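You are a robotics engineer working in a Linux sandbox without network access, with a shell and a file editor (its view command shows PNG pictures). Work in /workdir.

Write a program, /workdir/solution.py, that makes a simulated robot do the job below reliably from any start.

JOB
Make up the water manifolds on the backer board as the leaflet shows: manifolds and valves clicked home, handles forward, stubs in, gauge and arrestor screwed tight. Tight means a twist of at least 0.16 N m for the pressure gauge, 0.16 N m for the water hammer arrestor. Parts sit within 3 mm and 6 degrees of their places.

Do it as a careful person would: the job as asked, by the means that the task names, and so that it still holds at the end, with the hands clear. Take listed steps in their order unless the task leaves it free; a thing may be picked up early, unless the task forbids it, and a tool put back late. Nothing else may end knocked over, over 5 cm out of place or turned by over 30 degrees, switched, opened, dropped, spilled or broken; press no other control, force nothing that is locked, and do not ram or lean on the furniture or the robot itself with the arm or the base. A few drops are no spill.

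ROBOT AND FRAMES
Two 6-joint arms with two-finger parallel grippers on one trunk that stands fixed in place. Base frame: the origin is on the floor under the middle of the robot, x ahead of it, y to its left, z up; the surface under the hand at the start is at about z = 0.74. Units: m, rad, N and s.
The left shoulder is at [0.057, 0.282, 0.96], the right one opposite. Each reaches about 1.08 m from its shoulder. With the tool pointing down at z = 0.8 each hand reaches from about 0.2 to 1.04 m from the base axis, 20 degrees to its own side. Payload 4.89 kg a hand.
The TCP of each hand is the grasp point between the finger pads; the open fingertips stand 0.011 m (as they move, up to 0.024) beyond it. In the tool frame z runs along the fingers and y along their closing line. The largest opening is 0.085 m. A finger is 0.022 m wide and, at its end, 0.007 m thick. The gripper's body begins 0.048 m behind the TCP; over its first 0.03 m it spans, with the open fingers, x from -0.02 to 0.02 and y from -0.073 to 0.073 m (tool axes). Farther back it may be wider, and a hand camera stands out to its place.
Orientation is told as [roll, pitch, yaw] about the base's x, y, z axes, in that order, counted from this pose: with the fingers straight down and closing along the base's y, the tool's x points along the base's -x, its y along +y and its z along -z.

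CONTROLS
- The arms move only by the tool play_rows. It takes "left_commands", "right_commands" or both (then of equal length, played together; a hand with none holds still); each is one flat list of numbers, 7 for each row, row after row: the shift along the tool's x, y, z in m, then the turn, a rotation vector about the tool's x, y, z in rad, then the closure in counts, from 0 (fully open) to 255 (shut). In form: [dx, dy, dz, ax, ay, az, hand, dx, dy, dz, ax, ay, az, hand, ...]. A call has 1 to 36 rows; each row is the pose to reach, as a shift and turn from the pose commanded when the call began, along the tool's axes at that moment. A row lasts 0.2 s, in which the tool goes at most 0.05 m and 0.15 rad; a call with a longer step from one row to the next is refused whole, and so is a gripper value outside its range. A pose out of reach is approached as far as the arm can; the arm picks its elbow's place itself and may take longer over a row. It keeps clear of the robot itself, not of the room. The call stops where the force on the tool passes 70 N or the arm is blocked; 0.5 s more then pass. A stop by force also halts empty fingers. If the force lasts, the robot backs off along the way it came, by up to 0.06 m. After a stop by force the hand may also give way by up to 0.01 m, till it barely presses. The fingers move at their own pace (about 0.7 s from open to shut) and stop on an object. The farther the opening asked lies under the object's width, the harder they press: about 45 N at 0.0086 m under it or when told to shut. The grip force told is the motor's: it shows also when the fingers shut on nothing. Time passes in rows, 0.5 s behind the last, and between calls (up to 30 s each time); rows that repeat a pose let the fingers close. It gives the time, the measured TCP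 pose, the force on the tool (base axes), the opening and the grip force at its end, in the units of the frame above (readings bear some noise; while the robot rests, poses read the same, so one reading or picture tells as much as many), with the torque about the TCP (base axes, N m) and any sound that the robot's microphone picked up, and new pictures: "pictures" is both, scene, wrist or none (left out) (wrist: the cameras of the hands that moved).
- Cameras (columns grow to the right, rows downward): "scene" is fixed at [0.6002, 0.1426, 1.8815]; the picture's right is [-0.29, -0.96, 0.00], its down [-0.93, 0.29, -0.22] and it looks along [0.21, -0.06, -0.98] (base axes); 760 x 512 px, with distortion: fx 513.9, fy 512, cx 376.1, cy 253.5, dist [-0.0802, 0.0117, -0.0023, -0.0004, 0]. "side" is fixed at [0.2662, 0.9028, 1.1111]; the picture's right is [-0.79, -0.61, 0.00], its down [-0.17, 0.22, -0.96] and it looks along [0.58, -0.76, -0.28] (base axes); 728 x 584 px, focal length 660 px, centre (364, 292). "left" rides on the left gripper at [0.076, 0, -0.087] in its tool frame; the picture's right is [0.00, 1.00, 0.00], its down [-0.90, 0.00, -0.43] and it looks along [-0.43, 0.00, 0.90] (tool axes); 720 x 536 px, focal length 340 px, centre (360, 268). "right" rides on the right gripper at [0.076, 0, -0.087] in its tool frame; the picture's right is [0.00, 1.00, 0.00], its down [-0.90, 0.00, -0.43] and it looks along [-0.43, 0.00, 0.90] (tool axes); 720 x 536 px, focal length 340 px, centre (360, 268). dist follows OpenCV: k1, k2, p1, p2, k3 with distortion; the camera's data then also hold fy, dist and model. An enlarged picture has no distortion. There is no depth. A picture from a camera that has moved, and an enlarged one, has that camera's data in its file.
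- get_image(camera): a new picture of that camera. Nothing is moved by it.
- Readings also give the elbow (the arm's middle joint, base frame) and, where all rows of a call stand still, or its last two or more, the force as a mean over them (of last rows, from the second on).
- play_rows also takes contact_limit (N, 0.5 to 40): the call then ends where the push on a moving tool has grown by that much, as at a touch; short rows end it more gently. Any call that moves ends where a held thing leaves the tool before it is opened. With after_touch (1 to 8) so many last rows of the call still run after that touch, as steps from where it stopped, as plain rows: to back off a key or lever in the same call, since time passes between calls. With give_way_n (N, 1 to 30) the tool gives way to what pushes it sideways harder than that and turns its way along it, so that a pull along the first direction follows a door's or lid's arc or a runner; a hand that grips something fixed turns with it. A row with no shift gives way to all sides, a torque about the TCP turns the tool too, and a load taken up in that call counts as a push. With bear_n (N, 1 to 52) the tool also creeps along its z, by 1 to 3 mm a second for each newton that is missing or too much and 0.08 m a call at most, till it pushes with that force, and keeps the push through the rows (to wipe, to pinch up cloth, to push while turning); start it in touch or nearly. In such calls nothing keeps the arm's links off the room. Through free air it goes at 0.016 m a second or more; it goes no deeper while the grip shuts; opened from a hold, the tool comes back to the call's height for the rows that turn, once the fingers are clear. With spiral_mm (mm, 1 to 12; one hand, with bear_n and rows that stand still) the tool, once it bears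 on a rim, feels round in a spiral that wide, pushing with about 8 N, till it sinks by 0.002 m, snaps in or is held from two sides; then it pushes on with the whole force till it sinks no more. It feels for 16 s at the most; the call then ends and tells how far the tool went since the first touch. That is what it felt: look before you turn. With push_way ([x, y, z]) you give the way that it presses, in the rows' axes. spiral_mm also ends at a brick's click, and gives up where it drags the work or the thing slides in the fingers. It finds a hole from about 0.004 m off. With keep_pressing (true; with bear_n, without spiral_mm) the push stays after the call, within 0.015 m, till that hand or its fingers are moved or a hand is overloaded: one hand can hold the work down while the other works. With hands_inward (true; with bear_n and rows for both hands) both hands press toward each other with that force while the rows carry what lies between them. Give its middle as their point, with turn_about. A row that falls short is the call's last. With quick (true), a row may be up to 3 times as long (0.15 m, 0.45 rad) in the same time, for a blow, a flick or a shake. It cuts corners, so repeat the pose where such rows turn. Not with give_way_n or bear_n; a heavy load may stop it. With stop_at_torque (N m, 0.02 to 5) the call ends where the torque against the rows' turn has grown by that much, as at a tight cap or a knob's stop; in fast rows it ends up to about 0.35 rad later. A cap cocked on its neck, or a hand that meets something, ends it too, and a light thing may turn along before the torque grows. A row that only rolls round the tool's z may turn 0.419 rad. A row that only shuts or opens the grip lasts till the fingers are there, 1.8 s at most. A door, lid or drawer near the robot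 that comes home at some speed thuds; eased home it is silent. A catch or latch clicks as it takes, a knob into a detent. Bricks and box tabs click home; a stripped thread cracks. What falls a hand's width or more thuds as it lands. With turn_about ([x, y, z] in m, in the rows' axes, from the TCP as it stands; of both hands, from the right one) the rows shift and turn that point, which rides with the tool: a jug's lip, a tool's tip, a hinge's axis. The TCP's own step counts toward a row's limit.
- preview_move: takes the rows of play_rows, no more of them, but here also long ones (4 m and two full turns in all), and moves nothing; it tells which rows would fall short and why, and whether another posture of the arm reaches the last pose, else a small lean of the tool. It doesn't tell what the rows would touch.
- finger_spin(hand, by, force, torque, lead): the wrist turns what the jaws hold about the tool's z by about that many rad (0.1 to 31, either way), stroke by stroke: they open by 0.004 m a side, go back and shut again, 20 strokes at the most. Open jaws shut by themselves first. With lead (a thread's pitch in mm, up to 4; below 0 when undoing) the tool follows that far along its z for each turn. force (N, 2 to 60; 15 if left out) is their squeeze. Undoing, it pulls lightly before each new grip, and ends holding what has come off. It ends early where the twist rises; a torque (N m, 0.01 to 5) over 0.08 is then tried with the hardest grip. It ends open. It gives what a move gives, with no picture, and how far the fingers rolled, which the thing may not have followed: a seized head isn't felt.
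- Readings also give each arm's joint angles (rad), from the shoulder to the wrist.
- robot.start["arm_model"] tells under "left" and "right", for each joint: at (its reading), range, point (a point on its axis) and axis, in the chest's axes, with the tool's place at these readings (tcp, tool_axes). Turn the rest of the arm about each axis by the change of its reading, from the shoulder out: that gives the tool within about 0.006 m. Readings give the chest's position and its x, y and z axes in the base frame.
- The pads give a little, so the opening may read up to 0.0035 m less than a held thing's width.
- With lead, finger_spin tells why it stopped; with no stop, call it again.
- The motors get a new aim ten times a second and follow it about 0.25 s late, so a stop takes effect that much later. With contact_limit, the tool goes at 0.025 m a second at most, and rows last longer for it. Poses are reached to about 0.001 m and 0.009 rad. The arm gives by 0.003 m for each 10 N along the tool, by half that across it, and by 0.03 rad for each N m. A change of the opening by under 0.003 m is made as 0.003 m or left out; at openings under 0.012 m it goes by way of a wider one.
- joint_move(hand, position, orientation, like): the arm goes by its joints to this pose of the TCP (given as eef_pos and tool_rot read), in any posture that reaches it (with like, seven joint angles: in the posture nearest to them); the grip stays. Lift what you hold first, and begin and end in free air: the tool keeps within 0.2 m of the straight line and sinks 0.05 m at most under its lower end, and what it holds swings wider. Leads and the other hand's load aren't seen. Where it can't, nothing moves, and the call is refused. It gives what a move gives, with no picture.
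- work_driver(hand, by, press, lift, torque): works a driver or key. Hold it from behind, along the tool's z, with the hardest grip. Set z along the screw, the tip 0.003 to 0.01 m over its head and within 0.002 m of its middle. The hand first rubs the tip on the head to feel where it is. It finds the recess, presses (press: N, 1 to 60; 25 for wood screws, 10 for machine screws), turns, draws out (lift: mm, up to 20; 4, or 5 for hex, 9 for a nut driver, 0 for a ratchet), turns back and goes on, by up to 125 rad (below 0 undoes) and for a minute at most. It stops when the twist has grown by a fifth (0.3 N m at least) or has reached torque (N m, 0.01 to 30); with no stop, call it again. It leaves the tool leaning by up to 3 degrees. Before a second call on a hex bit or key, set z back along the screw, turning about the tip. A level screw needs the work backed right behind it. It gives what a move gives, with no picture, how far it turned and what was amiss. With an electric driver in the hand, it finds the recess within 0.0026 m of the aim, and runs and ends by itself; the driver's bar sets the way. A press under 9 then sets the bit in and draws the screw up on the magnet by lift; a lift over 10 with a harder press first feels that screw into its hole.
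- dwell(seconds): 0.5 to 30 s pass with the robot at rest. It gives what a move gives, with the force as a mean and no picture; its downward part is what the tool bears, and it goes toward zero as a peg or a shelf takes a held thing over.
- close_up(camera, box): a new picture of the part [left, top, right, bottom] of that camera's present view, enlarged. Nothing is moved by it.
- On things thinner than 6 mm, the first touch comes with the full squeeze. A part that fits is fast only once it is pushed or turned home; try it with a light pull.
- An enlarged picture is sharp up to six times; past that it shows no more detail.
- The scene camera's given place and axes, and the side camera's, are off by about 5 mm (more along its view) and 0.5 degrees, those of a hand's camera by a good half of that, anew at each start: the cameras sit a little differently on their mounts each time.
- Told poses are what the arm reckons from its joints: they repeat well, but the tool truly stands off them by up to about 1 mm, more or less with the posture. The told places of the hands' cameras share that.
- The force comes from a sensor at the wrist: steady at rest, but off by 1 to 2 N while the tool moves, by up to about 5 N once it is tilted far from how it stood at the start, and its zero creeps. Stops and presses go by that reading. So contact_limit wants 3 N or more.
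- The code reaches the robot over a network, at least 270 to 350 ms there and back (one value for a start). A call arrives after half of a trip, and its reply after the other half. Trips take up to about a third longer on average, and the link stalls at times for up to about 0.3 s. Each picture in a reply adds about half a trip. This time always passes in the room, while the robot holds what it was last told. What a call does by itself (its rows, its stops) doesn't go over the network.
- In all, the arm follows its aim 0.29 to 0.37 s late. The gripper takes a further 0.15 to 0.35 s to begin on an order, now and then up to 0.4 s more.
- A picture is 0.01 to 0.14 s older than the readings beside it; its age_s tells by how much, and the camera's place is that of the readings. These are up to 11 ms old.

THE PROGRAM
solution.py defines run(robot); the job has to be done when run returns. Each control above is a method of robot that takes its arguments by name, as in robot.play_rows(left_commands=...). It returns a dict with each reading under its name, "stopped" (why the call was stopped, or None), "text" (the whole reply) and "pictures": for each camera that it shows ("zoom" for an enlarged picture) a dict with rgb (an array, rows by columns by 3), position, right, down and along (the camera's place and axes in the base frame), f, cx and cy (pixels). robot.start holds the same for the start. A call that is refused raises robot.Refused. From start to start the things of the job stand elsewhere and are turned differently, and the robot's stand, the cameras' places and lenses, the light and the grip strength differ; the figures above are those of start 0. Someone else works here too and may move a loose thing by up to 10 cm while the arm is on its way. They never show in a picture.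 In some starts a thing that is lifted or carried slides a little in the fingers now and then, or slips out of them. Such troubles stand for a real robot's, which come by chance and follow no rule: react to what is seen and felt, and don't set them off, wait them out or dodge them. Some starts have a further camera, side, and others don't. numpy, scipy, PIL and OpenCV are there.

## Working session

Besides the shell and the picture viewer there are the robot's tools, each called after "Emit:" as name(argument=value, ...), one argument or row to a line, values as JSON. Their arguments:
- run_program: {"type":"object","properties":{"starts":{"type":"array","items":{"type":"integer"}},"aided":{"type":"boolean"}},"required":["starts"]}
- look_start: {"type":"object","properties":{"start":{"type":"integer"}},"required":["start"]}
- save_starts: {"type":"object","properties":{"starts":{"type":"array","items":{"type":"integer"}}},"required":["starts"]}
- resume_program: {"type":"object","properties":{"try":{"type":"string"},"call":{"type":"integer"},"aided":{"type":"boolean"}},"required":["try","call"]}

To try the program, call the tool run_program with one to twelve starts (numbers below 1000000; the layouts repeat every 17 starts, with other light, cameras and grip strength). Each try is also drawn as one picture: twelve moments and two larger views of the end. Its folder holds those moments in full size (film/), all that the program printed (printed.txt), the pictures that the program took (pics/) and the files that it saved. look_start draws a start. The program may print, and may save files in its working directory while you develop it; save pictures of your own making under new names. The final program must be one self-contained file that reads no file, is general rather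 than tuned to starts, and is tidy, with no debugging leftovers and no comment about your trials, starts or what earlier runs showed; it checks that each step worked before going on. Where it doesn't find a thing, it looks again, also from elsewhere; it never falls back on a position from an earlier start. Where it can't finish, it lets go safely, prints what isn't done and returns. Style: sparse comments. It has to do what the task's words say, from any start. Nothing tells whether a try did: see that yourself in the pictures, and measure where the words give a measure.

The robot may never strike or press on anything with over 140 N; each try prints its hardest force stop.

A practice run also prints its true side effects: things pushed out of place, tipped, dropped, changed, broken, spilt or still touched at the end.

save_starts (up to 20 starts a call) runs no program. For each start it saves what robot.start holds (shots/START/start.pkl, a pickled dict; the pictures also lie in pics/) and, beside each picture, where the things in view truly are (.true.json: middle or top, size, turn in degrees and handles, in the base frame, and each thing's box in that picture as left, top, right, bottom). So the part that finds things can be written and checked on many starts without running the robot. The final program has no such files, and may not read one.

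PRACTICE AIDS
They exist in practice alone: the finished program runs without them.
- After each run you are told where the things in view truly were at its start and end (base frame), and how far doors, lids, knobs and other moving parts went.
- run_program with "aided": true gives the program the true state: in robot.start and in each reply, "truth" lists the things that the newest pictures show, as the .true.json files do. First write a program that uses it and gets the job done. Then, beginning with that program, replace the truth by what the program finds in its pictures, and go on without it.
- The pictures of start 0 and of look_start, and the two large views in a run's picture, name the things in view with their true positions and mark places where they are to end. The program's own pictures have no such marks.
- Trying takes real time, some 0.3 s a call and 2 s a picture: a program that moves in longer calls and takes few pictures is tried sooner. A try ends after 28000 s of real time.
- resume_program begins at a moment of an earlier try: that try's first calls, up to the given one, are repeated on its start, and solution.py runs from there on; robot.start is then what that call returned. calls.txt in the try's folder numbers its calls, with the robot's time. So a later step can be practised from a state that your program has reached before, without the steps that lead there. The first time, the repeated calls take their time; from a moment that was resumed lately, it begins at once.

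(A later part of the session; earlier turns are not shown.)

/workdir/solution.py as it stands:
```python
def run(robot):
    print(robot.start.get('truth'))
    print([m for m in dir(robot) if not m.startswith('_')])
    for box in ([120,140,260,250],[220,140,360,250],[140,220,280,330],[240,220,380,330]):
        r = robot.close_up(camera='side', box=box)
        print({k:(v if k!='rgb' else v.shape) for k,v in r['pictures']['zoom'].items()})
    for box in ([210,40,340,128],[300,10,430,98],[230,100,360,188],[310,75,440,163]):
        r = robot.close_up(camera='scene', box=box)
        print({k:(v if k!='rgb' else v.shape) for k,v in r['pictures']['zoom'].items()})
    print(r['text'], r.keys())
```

View /workdir/tmp/a.png

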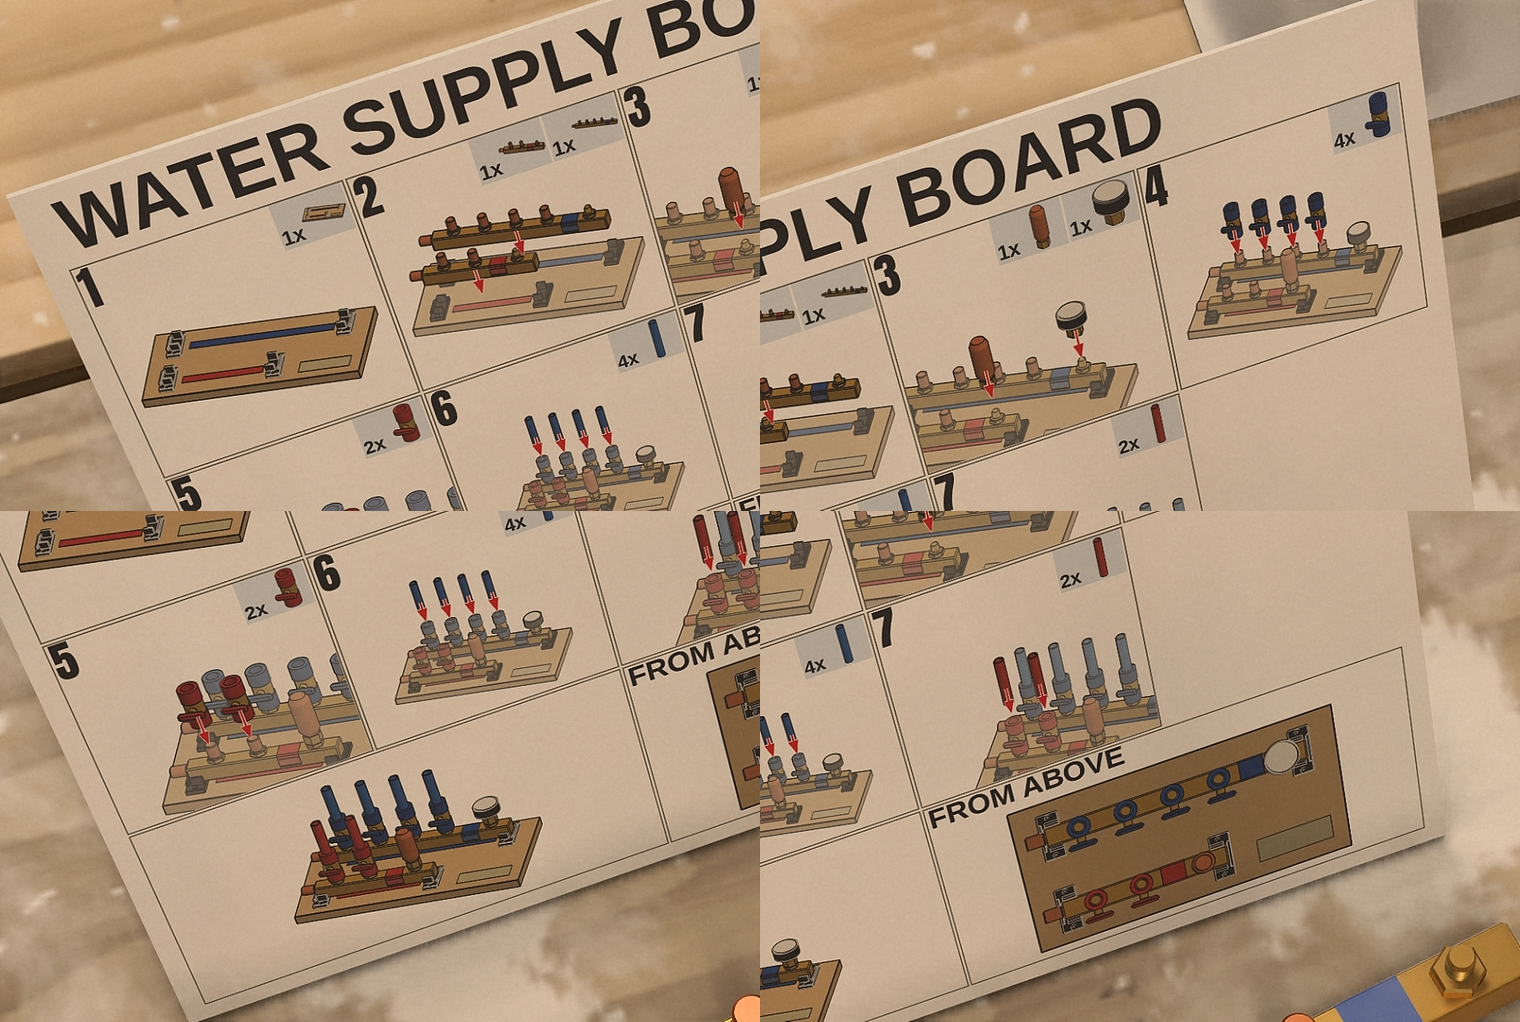

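```bash
mkdir -p /workdir/src /workdir/exp /workdir/tools; cd /workdir
cat > exp/base.py <<'EOF'
import numpy as np, pickle, time
from scipy.spatial.transform import Rotation as Rot
DOWN = np.diag([-1.0, 1.0, -1.0])
def unit(v):
    v=np.asarray(v,float); return v/np.linalg.norm(v)
def rot(v): return Rot.from_rotvec(v).as_matrix()
def rvec(R): return Rot.from_matrix(R).as_rotvec()
def pose(R,p):
    T=np.eye(4); T[:3,:3]=R; T[:3,3]=p; return T
def Rz(a): return rot([0,0,a])
def Ry(a): return rot([0,a,0])
def Rx(a): return rot([a,0,0])
L1,L2,D4,D5,D6=0.425,0.392,0.134,0.1,0.242
def fk(s,q):
    H=Rz(-s*q[0]); b=np.array([0.06,s*0.42,0.96])
    e=b+H@np.array([L1*np.sin(q[1]),0,L1*np.cos(q[1])])
    w=e+H@np.array([L2*np.sin(q[1]+q[2]),-s*D4,L2*np.cos(q[1]+q[2])])
    A=H@Ry(q[1]+q[2]-q[3]); c=w+D5*A[:,0]
    R=A@Rx(s*(q[4]-np.pi/2))@Rz(s*q[5])@DOWN
    return pose(R,c+D6*R[:,2])
def ik(s,T):
    R=T[:3,:3]; c=T[:3,3]-D6*R[:,2]-np.array([0.06,s*0.42,0.96])
    phi=np.arctan2(c[1],c[0])+s*np.arcsin(D4/np.hypot(c[0],c[1]))
    H=Rz(phi); c=H.T@c; z=H.T@R[:,2]
    th=np.arctan2(-z[0],-z[2]); q5=np.pi/2+s*np.arcsin(z[1])
    r,h=c[0]-D5*np.cos(th),c[2]+D5*np.sin(th)
    k=(r*r+h*h-L1*L1-L2*L2)/(2*L1*L2)
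    if abs(k)>1: return None
    q3=np.arccos(k); q2=np.arctan2(r,h)-np.arctan2(L2*np.sin(q3),L1+L2*k)
    M=(H@Ry(th)@Rx(s*(q5-np.pi/2))).T@R@DOWN
    return np.array([-s*phi,q2,q3,q2+q3-th,q5,s*np.arctan2(M[1,0],M[0,0])])
CAM=pose(np.array([[0,1,0],[-0.9026,0,-0.4305],[-0.4305,0,0.9026]]).T,[0.076,0,-0.087])
class Rig:
    def __init__(s,robot):
        s.robot=robot; s.last=robot.start; s.grip={h:(0 if s.last[h+'_width']>0.083 else 255) for h in ('left','right')}; s.log=[]
    def T(s,h):
        return pose(Rot.from_euler('xyz',s.last[h+'_tool_rot']).as_matrix()@DOWN,s.last[h+'_eef_pos'])
    def q(s,h): return np.delete(s.last[h+'_joint angles'],2)
    def rows(s,h,Ts,grip=None,**kw):
        if grip is not None: s.grip[h]=grip
        B=s.T(h)
        for i in range(0,len(Ts),36):
            rows=[]
            for T in Ts[i:i+36]:
                D=np.linalg.inv(B)@T
                rows+=[*map(float,D[:3,3]),*map(float,rvec(D[:3,:3])),s.grip[h]]
            s.last=s.robot.play_rows(**{h+'_commands':rows},**kw)
            B=T
            if s.last['stopped']: print('STOP',s.last['stopped']); break
        return s.last
    def line(s,h,G,step=0.04,ang=0.13,hold=0,**kw):
        A=s.T(h); v=rvec(A[:3,:3].T@G[:3,:3]); d=G[:3,3]-A[:3,3]
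        n=int(max(np.linalg.norm(v)/ang,np.linalg.norm(d)/step))+1
        return s.rows(h,[pose(A[:3,:3]@rot(v*k/n),A[:3,3]+d*k/n) for k in range(1,n+1)]+[G]*hold,**kw)
    def jmove(s,h,G,**kw):
        sg=1 if h=='left' else -1
        A=s.T(h); a=ik(sg,A); b=ik(sg,G)
        if b is None or abs(b[5])>3.03: print('unreachable',G[:3,3]); return None
        n=int(max(np.abs(b-a)[[0,4,5]].sum()/0.13+abs((b-a)@[0,1,1,-1,0,0])/0.13,np.linalg.norm(G[:3,3]-A[:3,3])/0.04))+1
        return s.rows(h,[pose(fk(sg,a+(b-a)*k/n)[:3,:3],A[:3,3]+(G[:3,3]-A[:3,3])*k/n) for k in range(1,n+1)],**kw)
    def over(s,h,G,z=0.97,**kw):
        sg=1 if h=='left' else -1
        b=ik(sg,G)
        if b is None or abs(b[5])>3.03: print('unreachable',G[:3,3]); return None
        A=s.T(h)
        if A[2,3]<z-0.01: A[2,3]=z; s.line(h,A)
        B=G.copy(); B[2,3]=max(z,B[2,3]); s.jmove(h,B,**kw)
        if G[2,3]<z: s.line(h,G)
        return s.last
    def setgrip(s,h,g): return s.rows(h,[s.T(h)],grip=g)
    def err(s,h,G):
        A=s.T(h); return np.round((A[:3,3]-G[:3,3])*1e3,2),np.round(rvec(A[:3,:3]@G[:3,:3].T)*1e3,1)
    def pic(s,c): return s.robot.get_image(camera=c)['pictures'][c]
    def zoom(s,c,P,rad):
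        p=s.robot.start['pictures'][c]; H,W=p['rgb'].shape[:2]
        C=s.T(c)@CAM if c in('left','right') else pose(np.array([p['right'],p['down'],p['along']]).T,p['position'])
        x=(np.linalg.inv(C)@[*P,1])[:3]; u,v=p['f']*x[0]/x[2]+p['cx'],p['f']*x[1]/x[2]+p['cy']
        b=min(max(p['f']*rad/x[2],H/12),H/2); a=b*W/H
        u=np.clip(u,a,W-a); v=np.clip(v,b,H-b)
        return s.robot.close_up(camera=c,box=[int(u-a),int(v-b),int(u+a),int(v+b)])['pictures']['zoom']
def view(P,az,tilt,d):
    """camera looks at P along azimuth az, tool tilted by tilt"""
    R=Rz(az)@Ry(-tilt)@DOWN
    ray=R@CAM[:3,:3]@unit([0,-0.1,1])
    return pose(R,np.array(P)-d*ray-R@CAM[:3,3])
EOF
cat > exp/e1.py <<'EOF'
def run(robot):
    g=Rig(robot); r=np.radians
    t0=time.time()
    g.zoom('side',g.T('left')[:3,3]+[0,0,0.08],0.13)
    def shot(h,P,az,tilt,d,rad,name):
        G=view(P,r(az),r(tilt),d)
        if g.over(h,G) is None: return
        print(name,g.err(h,G),np.round(g.q(h)-ik(1 if h=='left' else -1,g.T(h)),3),g.last['time_s'],round(time.time()-t0,1))
        g.zoom(h,P,rad)
    g.jmove('right',pose(DOWN,[0.45,-0.4,1.05]))
    shot('left',[0.58,0.56,0.755],0,-20,0.25,0.045,'valve top')
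    shot('left',[0.58,0.56,0.755],40,45,0.25,0.045,'valve side')
    shot('left',[0.58,0.56,0.755],-50,45,0.25,0.045,'valve end')
    shot('left',[0.58,0.56,0.755],130,40,0.25,0.045,'valve end2')
    shot('left',[0.61,0.27,0.755],0,-20,0.25,0.055,'arr top')
    shot('left',[0.61,0.27,0.755],140,35,0.25,0.055,'arr end')
    shot('left',[0.77,0.29,0.76],0,-20,0.25,0.04,'gauge top')
    shot('left',[0.77,0.29,0.76],0,50,0.3,0.04,'gauge side')
    shot('left',[0.66,0.03,0.76],0,-20,0.4,0.17,'board top')
    shot('left',[0.66,0.17,0.76],0,-20,0.3,0.1,'clips top')
    shot('left',[0.71,0.17,0.77],0,-20,0.25,0.04,'clip top')
    shot('left',[0.71,0.17,0.77],-90,50,0.3,0.04,'clip end')
    shot('left',[0.61,0.17,0.77],0,50,0.3,0.04,'clip side')
    shot('left',[0.84,0.05,0.77],0,-20,0.4,0.14,'cold top')
    shot('left',[0.84,0.05,0.77],13,50,0.4,0.14,'cold side')
    shot('left',[0.81,0.17,0.77],13,50,0.3,0.04,'cold side')
    shot('left',[0.865,-0.07,0.77],13,50,0.3,0.04,'cold side')
    g.over('left',pose(Rz(r(40))@DOWN,[0.5,0.4,1.05]))
    shot('right',[0.74,-0.39,0.755],0,-20,0.35,0.1,'hot top')
    shot('right',[0.55,-0.30,0.8],0,-20,0.3,0.08,'stubs top')
    shot('right',[0.55,-0.30,0.8],0,45,0.3,0.08,'stubs side')
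    print(g.last['text'])
EOF
cat exp/base.py exp/e1.py > solution.py; python3 -c "
exec(open('exp/base.py').read())
for i in (0,2,5):
  d=pickle.load(open(f'shots/{i}/start.pkl','rb'))
  class R: start=d
  g=Rig(R)
  for h,s in(('left',1),('right',-1)):
    p=d['pictures'][h]
    C=pose(np.array([p['right'],p['down'],p['along']]).T,p['position'])
    print(np.round(ik(s,g.T(h))-g.q(h),4), np.round(fk(s,g.q(h))[:3,3]-g.T(h)[:3,3],4),p['f'], np.round(np.linalg.inv(g.T(h))@C,4)[:3].tolist())
q=np.array([.3,.4,1.2,1.1,1.0,2.0])
print(ik(1,fk(1,q)),ik(-1,fk(-1,q)))
"
```

```text
[-0.0002  0.0002  0.      0.0012 -0.0022 -0.0022] [-0.0003  0.0005 -0.    ] 340.2 [[0.0008, -0.9033, -0.4292, 0.0761], [1.0, 0.0001, 0.0016, -0.0002], [-0.0013, -0.4292, 0.9033, -0.0884]]
[ 0.0003  0.0002  0.0005 -0.0013 -0.0002 -0.0007] [ 0.0005 -0.0002  0.0005] 340.2 [[-0.0013, -0.9027, -0.4304, 0.0757], [1.0, -0.0016, 0.0005, -0.0002], [-0.0011, -0.4304, 0.9027, -0.0863]]
[ 0.0002 -0.0003  0.0004  0.0012 -0.0002 -0.0008] [-0.0001  0.0001 -0.    ] 340.2 [[0.0007, -0.903, -0.4296, 0.0763], [1.0, 0.001, -0.0006, 0.0001], [0.0011, -0.4296, 0.903, -0.0877]]
[ 0.0004 -0.0014  0.0012  0.0013 -0.0001 -0.0006] [ 0.0003 -0.0002 -0.0004] 340.2 [[-0.0006, -0.9034, -0.4286, 0.0766], [1.0, 0.0003, -0.0021, 0.0003], [0.0019, -0.4286, 0.9034, -0.0869]]
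[ 0.0009  0.0008  0.0006  0.0014 -0.0005  0.0009] [-0.0001  0.0007  0.0006] 340.2 [[0.0001, -0.9025, -0.4307, 0.0763], [1.0, -0.0, 0.0002, 0.0003], [-0.0002, -0.4307, 0.9025, -0.0881]]
[-0.0007  0.0005 -0.001  -0.0015 -0.0004 -0.0007] [-0.0001  0.0002 -0.0001] 340.2 [[-0.0001, -0.9015, -0.4327, 0.0767], [1.0, 0.0, 0.0001, 0.0001], [-0.0, -0.4327, 0.9015, -0.0864]]
[0.3 0.4 1.2 1.1 1.  2. ] [0.3 0.4 1.2 1.1 1.  2. ]
```

Emit:
run_program(
  starts=[2],
  aided=true,
)

```text
start 2: the program ran to its end; ended at 156 s after 75 calls; force stops 0; side effects: none; picture: runs/003_start2/film.png
truly, at the start (base frame, m): backer board middle [0.657, 0.025, 0.76], turned -90.0 degrees; pipe stub middle [0.567, -0.239, 0.797], turned 158.0 degrees; pipe stub middle [0.596, -0.31, 0.797], turned 158.0 degrees; pipe stub middle [0.526, -0.34, 0.797], turned 158.0 degrees; pipe stub middle [0.617, -0.259, 0.797], turned 158.0 degrees; pipe stub middle [0.546, -0.289, 0.797], turned 158.0 degrees; pipe stub middle [0.575, -0.361, 0.797], turned 158.0 degrees; cold manifold middle [0.837, 0.046, 0.768], turned -77.0 degrees; cold shutoff valve middle [0.69, 0.366, 0.755], turned 5.0 degrees; cold shutoff valve middle [0.762, 0.459, 0.755], turned -40.0 degrees; cold shutoff valve middle [0.501, 0.25, 0.755], turned -133.0 degrees; cold shutoff valve middle [0.653, 0.45, 0.755], turned 67.0 degrees; pressure gauge middle [0.768, 0.292, 0.761], turned 29.0 degrees; hot manifold middle [0.743, -0.385, 0.753], turned 80.0 degrees; hot shutoff valve middle [0.581, 0.555, 0.755], turned -138.0 degrees; hot shutoff valve middle [0.555, 0.366, 0.755], turned -169.0 degrees
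truly, at the end (base frame, m): backer board middle [0.657, 0.025, 0.76], turned -90.0 degrees; pipe stub middle [0.567, -0.239, 0.797], turned 158.0 degrees; pipe stub middle [0.596, -0.31, 0.797], turned 158.0 degrees; pipe stub middle [0.526, -0.34, 0.797], turned 158.0 degrees; pipe stub middle [0.617, -0.259, 0.797], turned 158.0 degrees; pipe stub middle [0.546, -0.289, 0.797], turned 158.0 degrees; pipe stub middle [0.575, -0.361, 0.797], turned 158.0 degrees; cold manifold middle [0.837, 0.046, 0.768], turned -77.0 degrees; cold shutoff valve middle [0.69, 0.366, 0.755], turned 5.0 degrees; cold shutoff valve middle [0.762, 0.459, 0.755], turned -40.0 degrees; cold shutoff valve middle [0.501, 0.25, 0.755], turned -133.0 degrees; cold shutoff valve middle [0.653, 0.45, 0.755], turned 67.0 degrees; pressure gauge middle [0.768, 0.292, 0.761], turned 29.0 degrees; hot manifold middle [0.743, -0.385, 0.753], turned 80.0 degrees; hot shutoff valve middle [0.581, 0.555, 0.755], turned -138.0 degrees; hot shutoff valve middle [0.555, 0.366, 0.755], turned -169.0 degrees
9, 4.9, 2.3])) [ 0.001 -0.001  0.002  0.001 -0.     0.001] 74.4 50.1
gauge side (array([0.33, 0.  , 0.66]), array([1.3, 6.7, 1.5])) [-0.     0.     0.001  0.003 -0.001 -0.001] 81.1 54.8
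board top (array([ 0.56, -0.2 ,  0.45]), array([-4.7, -2.1, -0.3])) [-0.001 -0.    -0.002 -0.001  0.     0.   ] 87.5 59.1
clips top (array([ 0.13, -1.2 ,  0.45]), array([1.9, 4.9, 1.3])) [-0.001  0.001 -0.001 -0.    -0.001 -0.002] 91.1 62.0
clip top (array([ 0.32, -0.2 ,  0.85]), array([-4.7, -8.1, -0.3])) [-0.001 -0.     0.     0.001  0.     0.   ] 95.6 65.6
clip end (array([ 0.  , -0.63, -0.14]), array([-0.3,  1.3, -1.7])) [-0.001  0.001 -0.001  0.001  0.001  0.001] 105.6 72.0
clip side (array([-0.17,  0.8 , -0.54]), array([ 2.6, -0.3, -1.9])) [-0.    -0.002  0.    -0.002  0.001  0.001] 120.0 81.1
unreachable [0.88313765 0.05       1.06225389]
cold side (array([ 0.61,  0.46, -0.39]), array([ 2.6, -2.8,  0.4])) [ 0.001  0.001 -0.001  0.     0.002  0.002] 126.5 85.5
cold side (array([-0.42,  0.45,  0.86]), array([ 3.2,  0.4, -1.1])) [ 0.     0.001 -0.001 -0.     0.001  0.001] 132.4 89.7
cold side (array([ 1.08,  0.45, -0.04]), array([-6.1, -4.9, -1.3])) [ 0.001  0.    -0.001 -0.002  0.001  0.002] 138.5 94.1
hot top (array([-0.45,  0.5 , -0.05]), array([-3.8,  4.9,  4.4])) [ 0.001 -0.     0.001  0.003  0.    -0.001] 148.4 100.2
stubs top (array([ 0.23,  0.2 , -0.45]), array([-1.9, -5.1, -3.3])) [-0.001  0.002 -0.002 -0.001 -0.001  0.   ] 151.1 102.7
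stubs side (array([ 8.37,  0.4 , 50.59]), array([ 1.6, 49.4, -3.6])) [ 0.001 -0.002 -0.    -0.002 -0.001  0.001] 155.8 106.1
time_s: 155.8
left_eef_pos: [0.4998, 0.3992, 1.0504]
left_tool_rot: [0.001, 0.0, 0.7]
left_wrist_force: [1.1, 1.2, -0.8]
left_ft_torque: [-0.16, 0.15, 0.0]
left_width: 0.0851
left_grip_force: 0.0
left_joint angles: [-0.26, -0.147, 0.0, 1.944, 1.796, 1.573, 0.438]
left_elbow: [0.0019, 0.3969, 1.38]
right_eef_pos: [0.4022, -0.2996, 0.9706]
right_tool_rot: [0.002, -0.736, -0.005]
right_wrist_force: [2.9, 0.7, -2.1]
right_ft_torque: [-0.13, 0.08, -0.14]
right_width: 0.0851
right_grip_force: 0.0
right_joint angles: [-0.075, -0.513, 0.0, 2.766, 2.988, 1.52, -0.052]
right_elbow: [-0.1472, -0.3971, 1.3302]
right hand out of reach, approached as far as the arm can: row 1 (row 1: the arm would meet the robot's body; short by 0.026 m and 0.017 rad)
right joints allow a turn about the tool's z of: [2.967, -2.967]
chest position: [-0.0002, -0.0001, 0.9601]
chest axes: [[1.0, 0.0, 0.0], [0.0, 1.0, 0.0], [0.0, 0.0, 1.0]]
```

```bash
cd /workdir; cat > tools/mont.py <<'EOF'
import sys
from PIL import Image, ImageDraw
# mont.py out cols scale files...
out,cols,sc=sys.argv[1],int(sys.argv[2]),float(sys.argv[3]); fs=sys.argv[4:]
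ims=[Image.open(f).convert('RGB') for f in fs]
w=int(max(i.width for i in ims)*sc); h=int(max(i.height for i in ims)*sc)
W=Image.new('RGB',(w*cols,h*((len(ims)+cols-1)//cols)))
for k,(f,i) in enumerate(zip(fs,ims)):
    i=i.resize((int(i.width*sc),int(i.height*sc)),Image.LANCZOS)
    d=ImageDraw.Draw(i); t=f.split('/')[-1][:-4]; d.rectangle([0,0,6*len(t)+4,11],fill=0); d.text((2,0),t,fill=(255,255,0))
    W.paste(i,((k%cols)*w,(k//cols)*h))
W.save(out)
EOF
F=($(ls runs/003_start2/pics/*zoom.png)); echo ${#F[@]}; head -9 runs/003_start2/printed.txt | cut -c1-100; python3 tools/mont.py tmp/a.png 3 0.75 ${F[@]:0:9}; python3 tools/mont.py tmp/b.png 3 0.75 ${F[@]:9:12}
```

```text
20
valve top (array([ 0.12, -0.7 , -0.15]), array([-0. ,  6.9,  5. ])) [-0.    -0.001  0.    -0.    -0.
valve side (array([ 0.98,  0.2 , -0.21]), array([-2. ,  0.2, -1.5])) [-0.     0.     0.001  0.003 -0
valve end (array([-0.6 , -1.08, -0.11]), array([-4.4,  2.7,  0.7])) [ 0.001 -0.    -0.001 -0.     0.
valve end2 (array([ 0.1 ,  0.36, -0.01]), array([ 1.9, -2.4,  4.5])) [ 0.    -0.     0.    -0.001 -0
arr top (array([0.32, 0.4 , 0.05]), array([ 1.9, -0.1, -0.7])) [ 0.     0.001 -0.002 -0.002  0.001  
arr end (array([0.05, 0.7 , 0.52]), array([1.4, 1.6, 1.5])) [ 0.001 -0.001  0.001  0.001  0.001  0. 
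gauge top (array([ 0.12, -0.4 , -0.15]), array([1.9, 4.9, 2.3])) [ 0.001 -0.001  0.002  0.001 -0.   
gauge side (array([0.33, 0.  , 0.66]), array([1.3, 6.7, 1.5])) [-0.     0.     0.001  0.003 -0.001 -
board top (array([ 0.56, -0.2 ,  0.45]), array([-4.7, -2.1, -0.3])) [-0.001 -0.    -0.002 -0.001  0.
```

View /workdir/tmp/a.png

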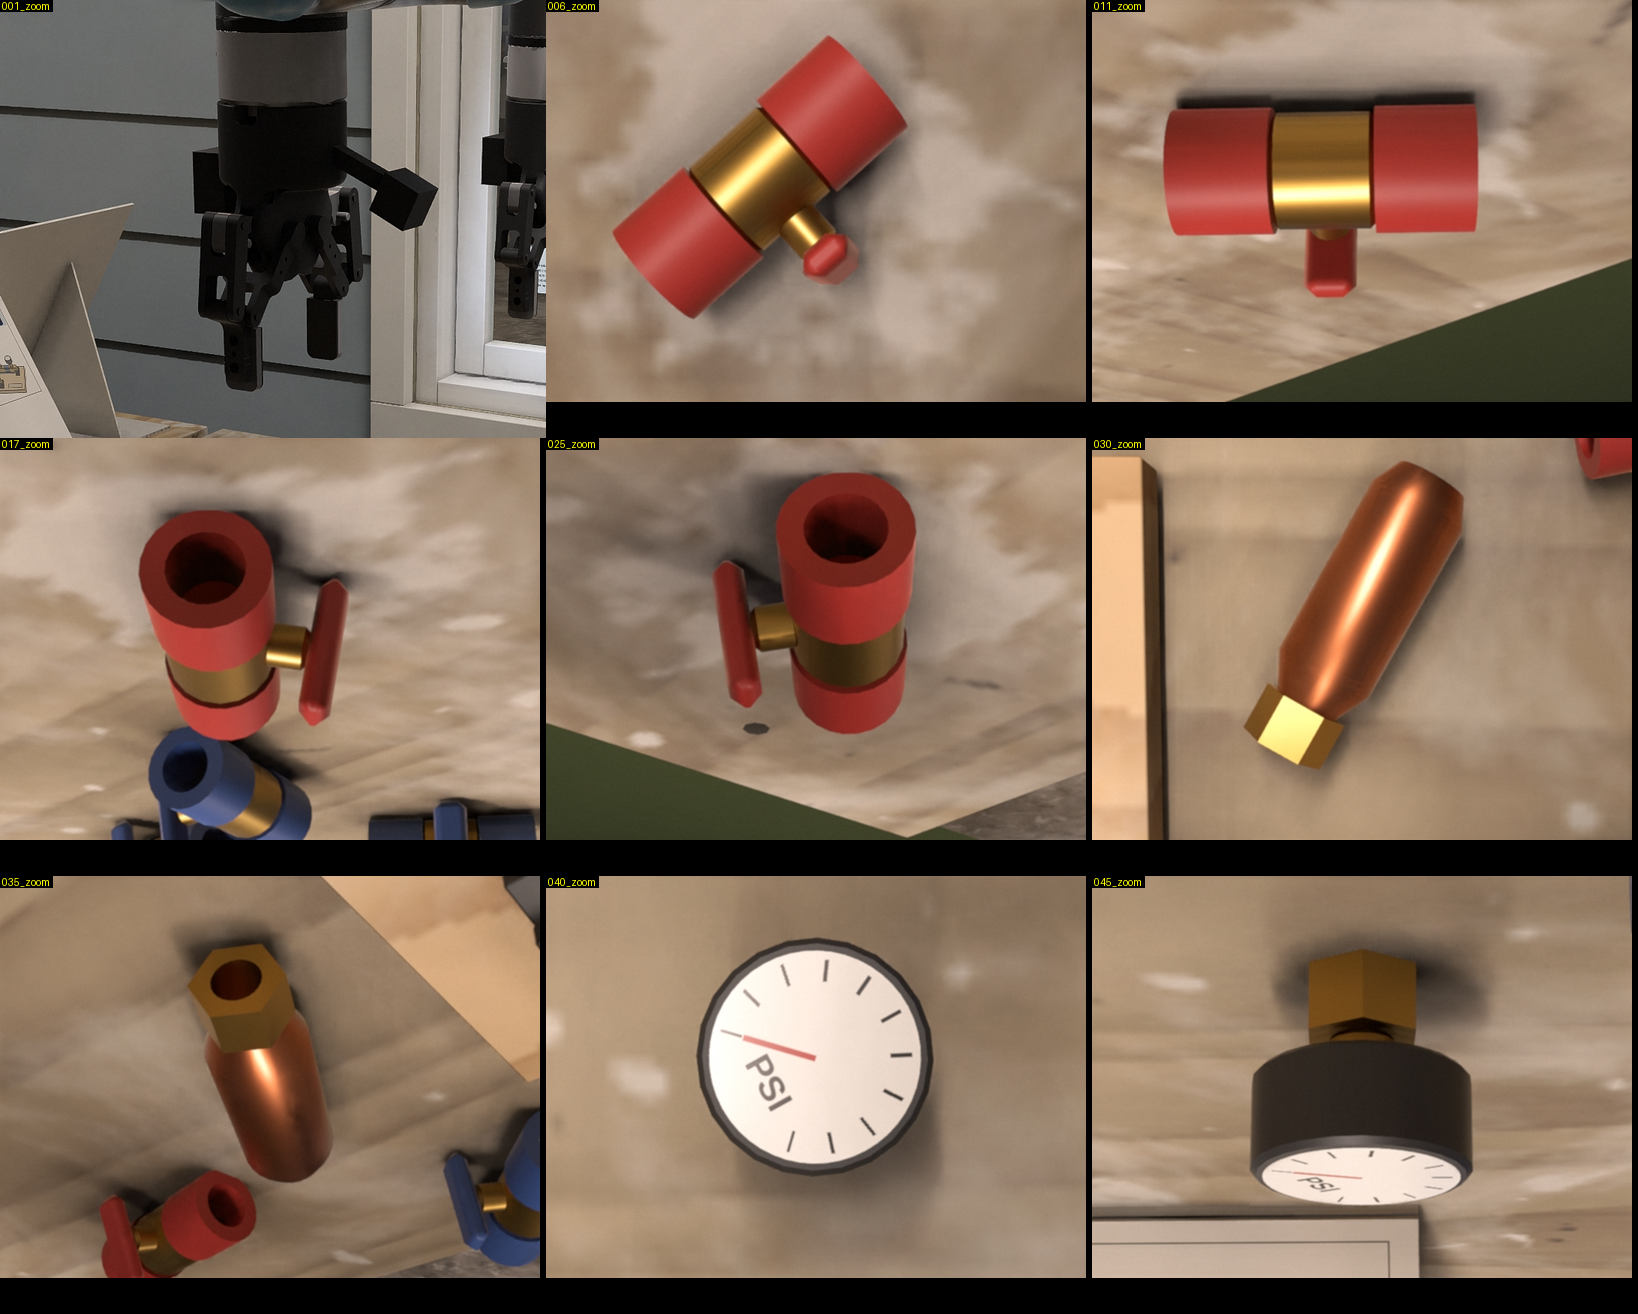

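View /workdir/tmp/b.png

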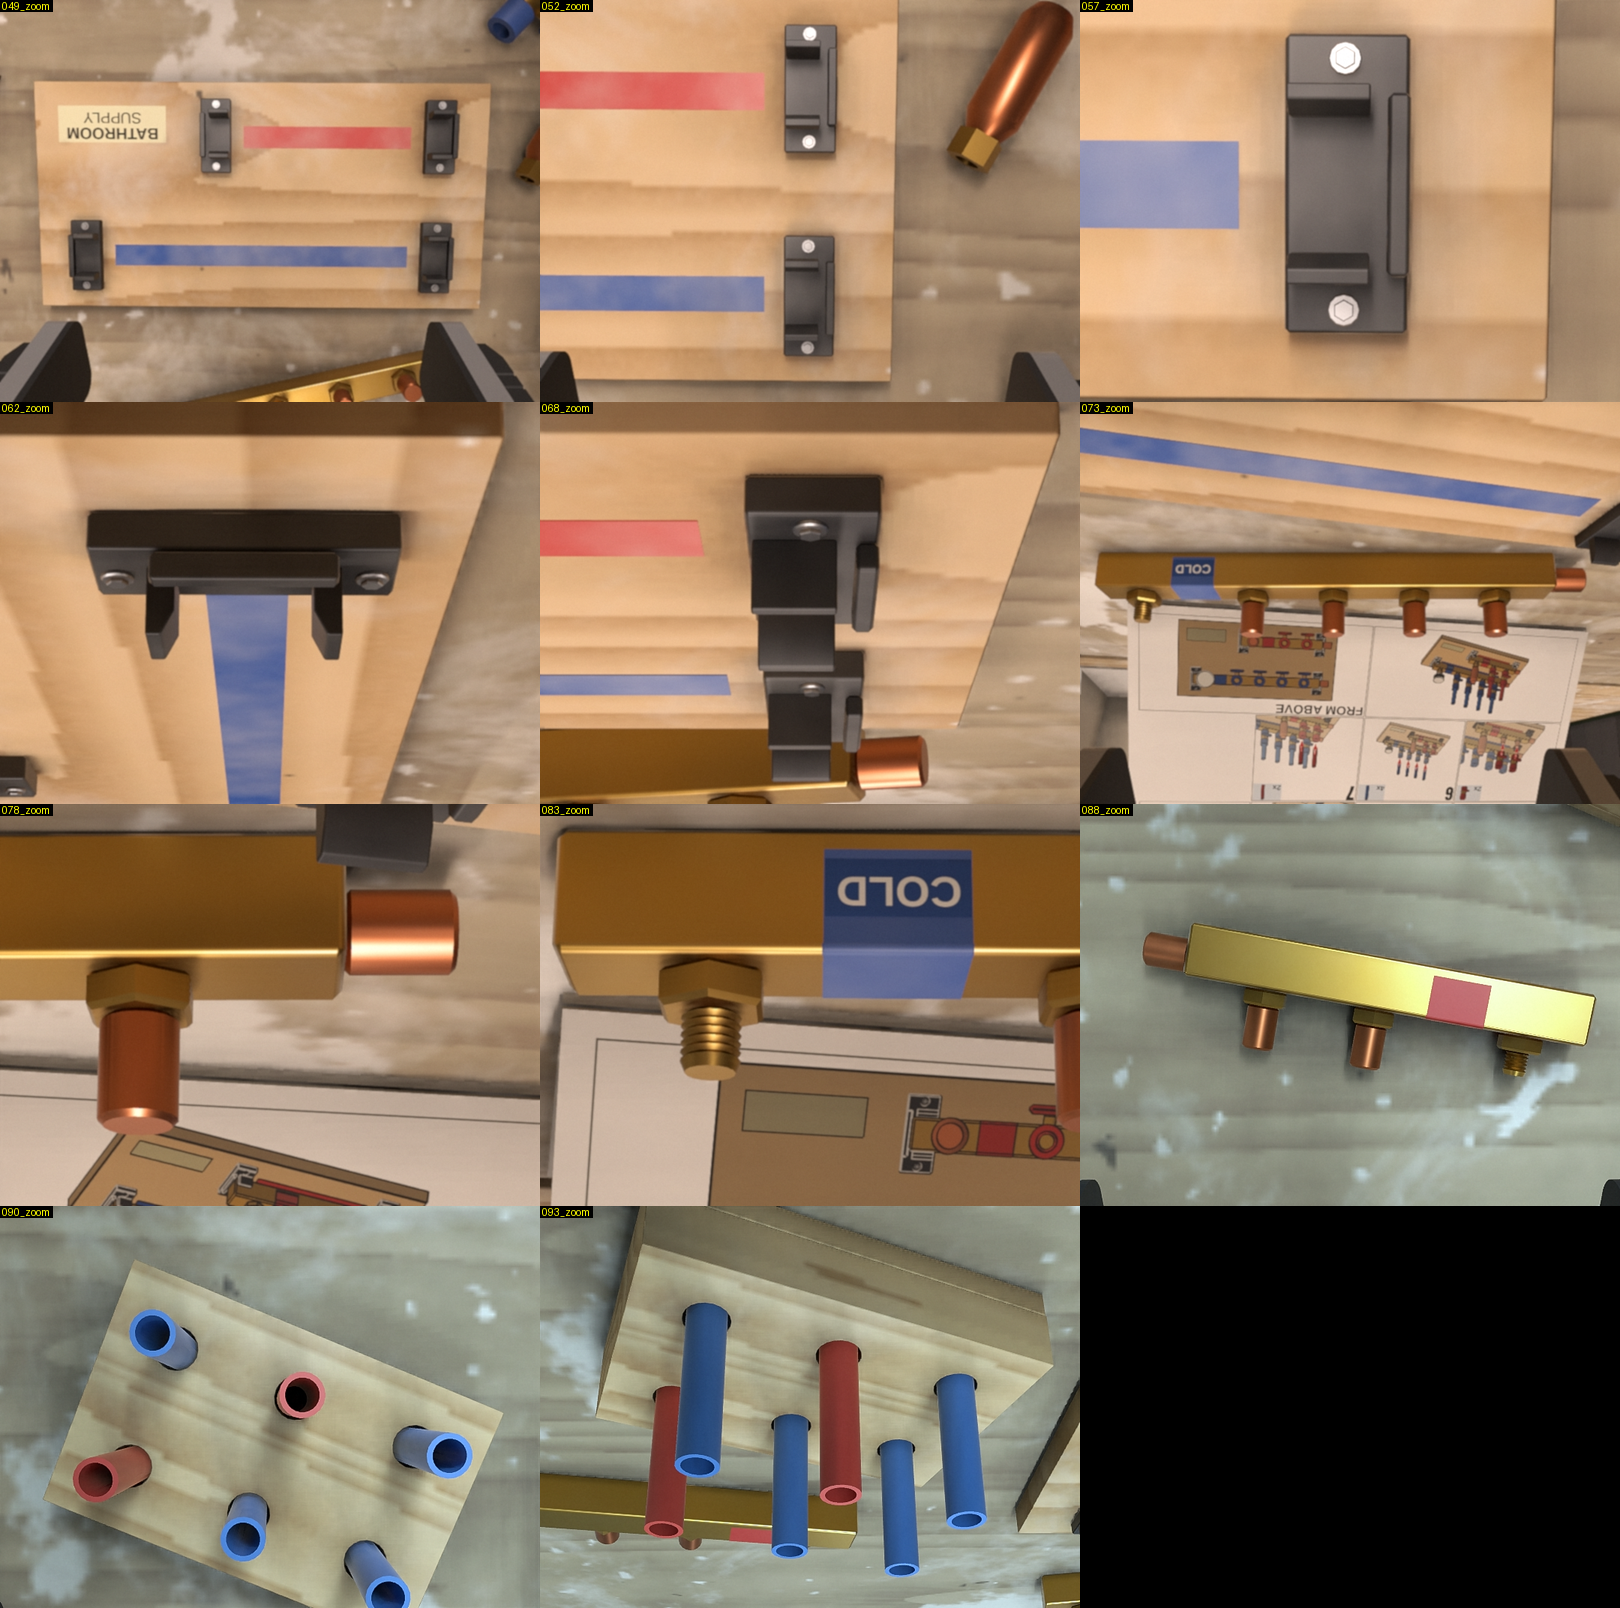

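```bash
cd /workdir; cat > tools/util.py <<'EOF'
import json, numpy as np, cv2
from PIL import Image
def load(f):
    d=json.load(open(f[:-4]+'.json'))
    d={k:(np.array(v) if isinstance(v,list) else v) for k,v in d.items()}
    d['rgb']=np.array(Image.open(f).convert('RGB')); return d
def ray(p,u,v): 
    return p['right']*(u-p['cx'])/p['f']+p['down']*(v-p['cy'])/p['f']+p['along']
def onz(p,u,v,z):
    r=ray(p,u,v); return p['position']+r*(z-p['position'][2])/r[2]
def onplane(p,u,v,P,n):
    r=ray(p,u,v); return p['position']+r*((np.array(P)-p['position'])@n)/(r@n)
EOF
python3 - <<'EOF'
import sys; sys.path.insert(0,'tools')
from util import *
np.set_printoptions(precision=1,suppress=True)
D='runs/003_start2/pics/'
def P(n): return load(D+n+'_zoom.png')
def m(p,ox,oy): return lambda x,y,z: onz(p,(x-ox)/.75,(y-oy)/.75,z)*1e3
f=m(P('049'),0,0)
B=lambda q: np.array([-(q[1]-25),q[0]-657])
print('corners',[B(f(x,y,.752)) for x,y in[(34,81),(490,84),(479,309),(42,305)]])
print('red',[B(f(x,y,.752)) for x,y in[(244,126),(410,149)]],'blue',[B(f(x,y,.752)) for x,y in[(116,244),(406,267)]],'label',[B(f(x,y,.752)) for x,y in[(58,105),(166,143)]])
print('screws',[B(f(x,y,.762)) for x,y in[(215.5,104),(216,166),(442,105),(440,168),(85,226),(86,285),(437,229),(435,287)]])
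f=m(P('057'),1080,0)
print('clip base',[B(f(x,y,.760)) for x,y in[(1286,35),(1410,36),(1406,332),(1286,331)]],'screws',[B(f(x,y,.762)) for x,y in[(1345,57),(1343,310),(1329,57),(1361,57)]])
print('walls',[B(f(x,y,.78)) for x,y in[(1288,84),(1370,98),(1288,270),(1368,284)]],'stop',[B(f(x,y,.764)) for x,y in[(1391,94),(1409,274)]],'stripe',[B(f(x,y,.752)) for x,y in[(1239,141),(1239,228),(1551,200)]])
p=P('062'); 
g=lambda x,y,Y: onplane(p,x/.75,(y-402)/.75,[0,Y,0],np.array([0,1,0]))*1e3
print('board edge',g(250,434,.215),g(502,437,.215),'base',[g(x,y,.1855) for x,y in[(89,512),(88,550),(400,550)]],'stop',[g(x,y,.1855) for x,y in[(151,552),(338,581)]],'wall',[g(x,y,.1765) for x,y in[(146,590),(146,630),(160,631),(166,600),(323,600),(329,631),(342,631)]])
f=m(P('088'),1080,804)
a=f(1192,924,.766); b=f(1596,996,.766); ex=(b-a)/np.linalg.norm(b-a); ez=np.cross(ex,[0,0,1])
H=lambda q: np.array([(q-a)@ex,(q-a)@ez])
print('hot',[H(f(x,y,.766)) for x,y in[(1596,996),(1586,1045),(1187,973),(1434,976),(1485,1028)]],[H(f(x,y,.753)) for x,y in[(1143,948),(1257,1049),(1365,1068),(1514,1076),(1243,1003),(1285,1010),(1498,1048),(1541,1055)]])
p=P('073'); t=np.radians(-77); ex=np.array([np.cos(t),np.sin(t),0]); ey=np.array([-ex[1],ex[0],0]); c=np.array([.837,.046,.74])
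def M(p,ox,oy):
    def g(x,y,o=0):
        q=onplane(p,(x-ox)/.75,(y-oy)/.75,c+o*ey,ey)-c; return np.array([q@ex,q[2]])*1e3
    return g
g=M(p,1080,402)
print('cold',[g(x,y,-.013) for x,y in[(1096,586),(1555,585),(1172,558),(1214,586)]],[g(x,y) for x,y in[(1143,619),(1252,633),(1333,633),(1414,633),(1496,633),(1585,579)]])
g=M(P('078'),0,804); print([g(x,y,-.013) for x,y in[(200,833),(345,950)]],[g(x,y) for x,y in[(87,975),(190,1012),(98,1120),(179,1120),(104,1126),(172,1126),(458,930),(400,891),(400,974)]])
g=M(P('083'),540,804); print([g(x,y,-.013) for x,y in[(700,833),(555,946),(824,851),(973,947)]],[g(x,y) for x,y in[(660,975),(762,1008),(682,1055),(741,1055),(686,1072),(734,1072)]])
f=m(P('030'),1092,438)
a=f(1282,749,.753); b=f(1434,475,.753); ex=(b-a)/np.linalg.norm(b-a); ez=np.cross(ex,[0,0,1])
print('arr',[H(f(x,y,.753)) for x,y in[(1244,727),(1320,769),(1268,684),(1343,729),(1279,686),(1338,720),(1281,649),(1370,700),(1375,480),(1463,530),(1403,461),(1463,496)]])
p=P('045'); g=lambda x,y: (onplane(p,(x-1092)/.75,(y-876)/.75,[.768,0,0],np.array([1,0,0]))-[.768,.292,.74])[1:]*1e3
print('gauge',[g(x,y) for x,y in[(1309,975),(1416,1040),(1330,1045),(1394,1045),(1253,1078),(1471,1078),(1251,1168),(1473,1168),(1261,1177),(1462,1177)]])
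EOF
```

```text
corners [array([196.3, -99.9]), array([-189.8,  -97.5]), array([-189.1,   95.7]), array([198.1,  93.3])]
red [array([ 18.1, -62.6]), array([-124. ,  -43.4])] blue [array([130.6,  38.7]), array([-123.6,   58.4])] label [array([176.7, -80.1]), array([ 85.1, -48.3])]
screws [array([ 41.1, -78.9]), array([ 41.2, -28. ]), array([-146.5,  -78.1]), array([-146.7,  -26.6]), array([153.3,  22.6]), array([154.3,  73.4]), array([-146. ,   24.6]), array([-146.1,   74.4])]
clip base [array([-131.2,   18. ]), array([-156.7,   18.2]), array([-156.2,   79.2]), array([-131.,   79.])] screws [array([-143.4,   22.7]), array([-143. ,   74.4]), array([-140.1,   22.7]), array([-146.6,   22.7])]
walls [array([-132.7,   29.8]), array([-148.3,   32.4]), array([-132.6,   65.2]), array([-148. ,   67.8])] stop [array([-152.7,   30.3]), array([-156.6,   66.8])] stripe [array([-120.7,   39.1]), array([-120.6,   57.6]), array([-187.4,   51.5])]
board edge [706.8 215.  756.2] [750.1 215.  756.7] base [array([675.8, 185.5, 757.7]), array([675.8, 185.5, 765.5]), array([734.9, 185.5, 765.4])] stop [array([687.7, 185.5, 765.9]), array([723.1, 185.5, 771.7])] wall [array([686.2, 176.5, 770.1]), array([686.4, 176.5, 778.3]), array([689.1, 176.5, 778.5]), array([690.1, 176.5, 772.2]), array([720.5, 176.5, 772.1]), array([721.7, 176.5, 778.5]), array([724.2, 176.5, 778.5])]
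hot [array([197.1,   0. ]), array([197.1,  24. ]), array([ 1.2, 23.4]), array([118.5,   4.2]), array([147.4,  24.4])] [array([-25.5,  14.9]), array([38.7, 54.7]), array([94. , 54.7]), array([168.9,  45.6]), array([28. , 33.1]), array([49.4, 32.9]), array([158.2,  33.1]), array([180.2,  32.7])]
cold [array([167.1,  23.7]), array([-140.9,   23.2]), array([117.8,   3.4]), array([88. , 23.8])] [array([138.5,  42.6]), array([63.5, 52.7]), array([ 8.4, 52.8]), array([-46.7,  52.8]), array([-102.6,   52.8]), array([-167.3,   13.4])]
[array([-113.4,   -1.2]), array([-141.3,   23.3])] [array([-90.5,  23.1]), array([-111.1,   30.9]), array([-93.5,  53.1]), array([-109.2,   53.1]), array([-94.7,  54.3]), array([-107.9,   54.3]), array([-164.6,   13.6]), array([-153.2,    5.1]), array([-152.8,   23. ])]
[array([140.8,  -0.6]), array([167.9,  23.3]), array([116.6,   3.1]), array([88. , 22.9])] [array([149.1,  23.9]), array([128.6,  30.8]), array([144.2,  40.7]), array([132.6,  40.6]), array([143.3,  44.2]), array([133.9,  44.1])]
arr [array([  0.2, -12.2]), array([ 0.3, 12. ]), array([ 14. , -12.1]), array([13.3, 12.2]), array([15.1, -9.2]), array([14.8,  9.7]), array([ 24.3, -13.7]), array([24. , 14.8]), array([ 77. , -13.4]), array([77.1, 14.2]), array([85.1, -9.2]), array([85. ,  9.7])]
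gauge [array([-13.4,  -1.4]), array([ 8. , 12.6]), array([-9.1, 13.7]), array([ 3.6, 13.7]), array([-24.3,  20.7]), array([18.8, 20.6]), array([-24.3,  39.2]), array([18.9, 39.2]), array([-22.3,  41.1]), array([16.7, 41. ])]
```

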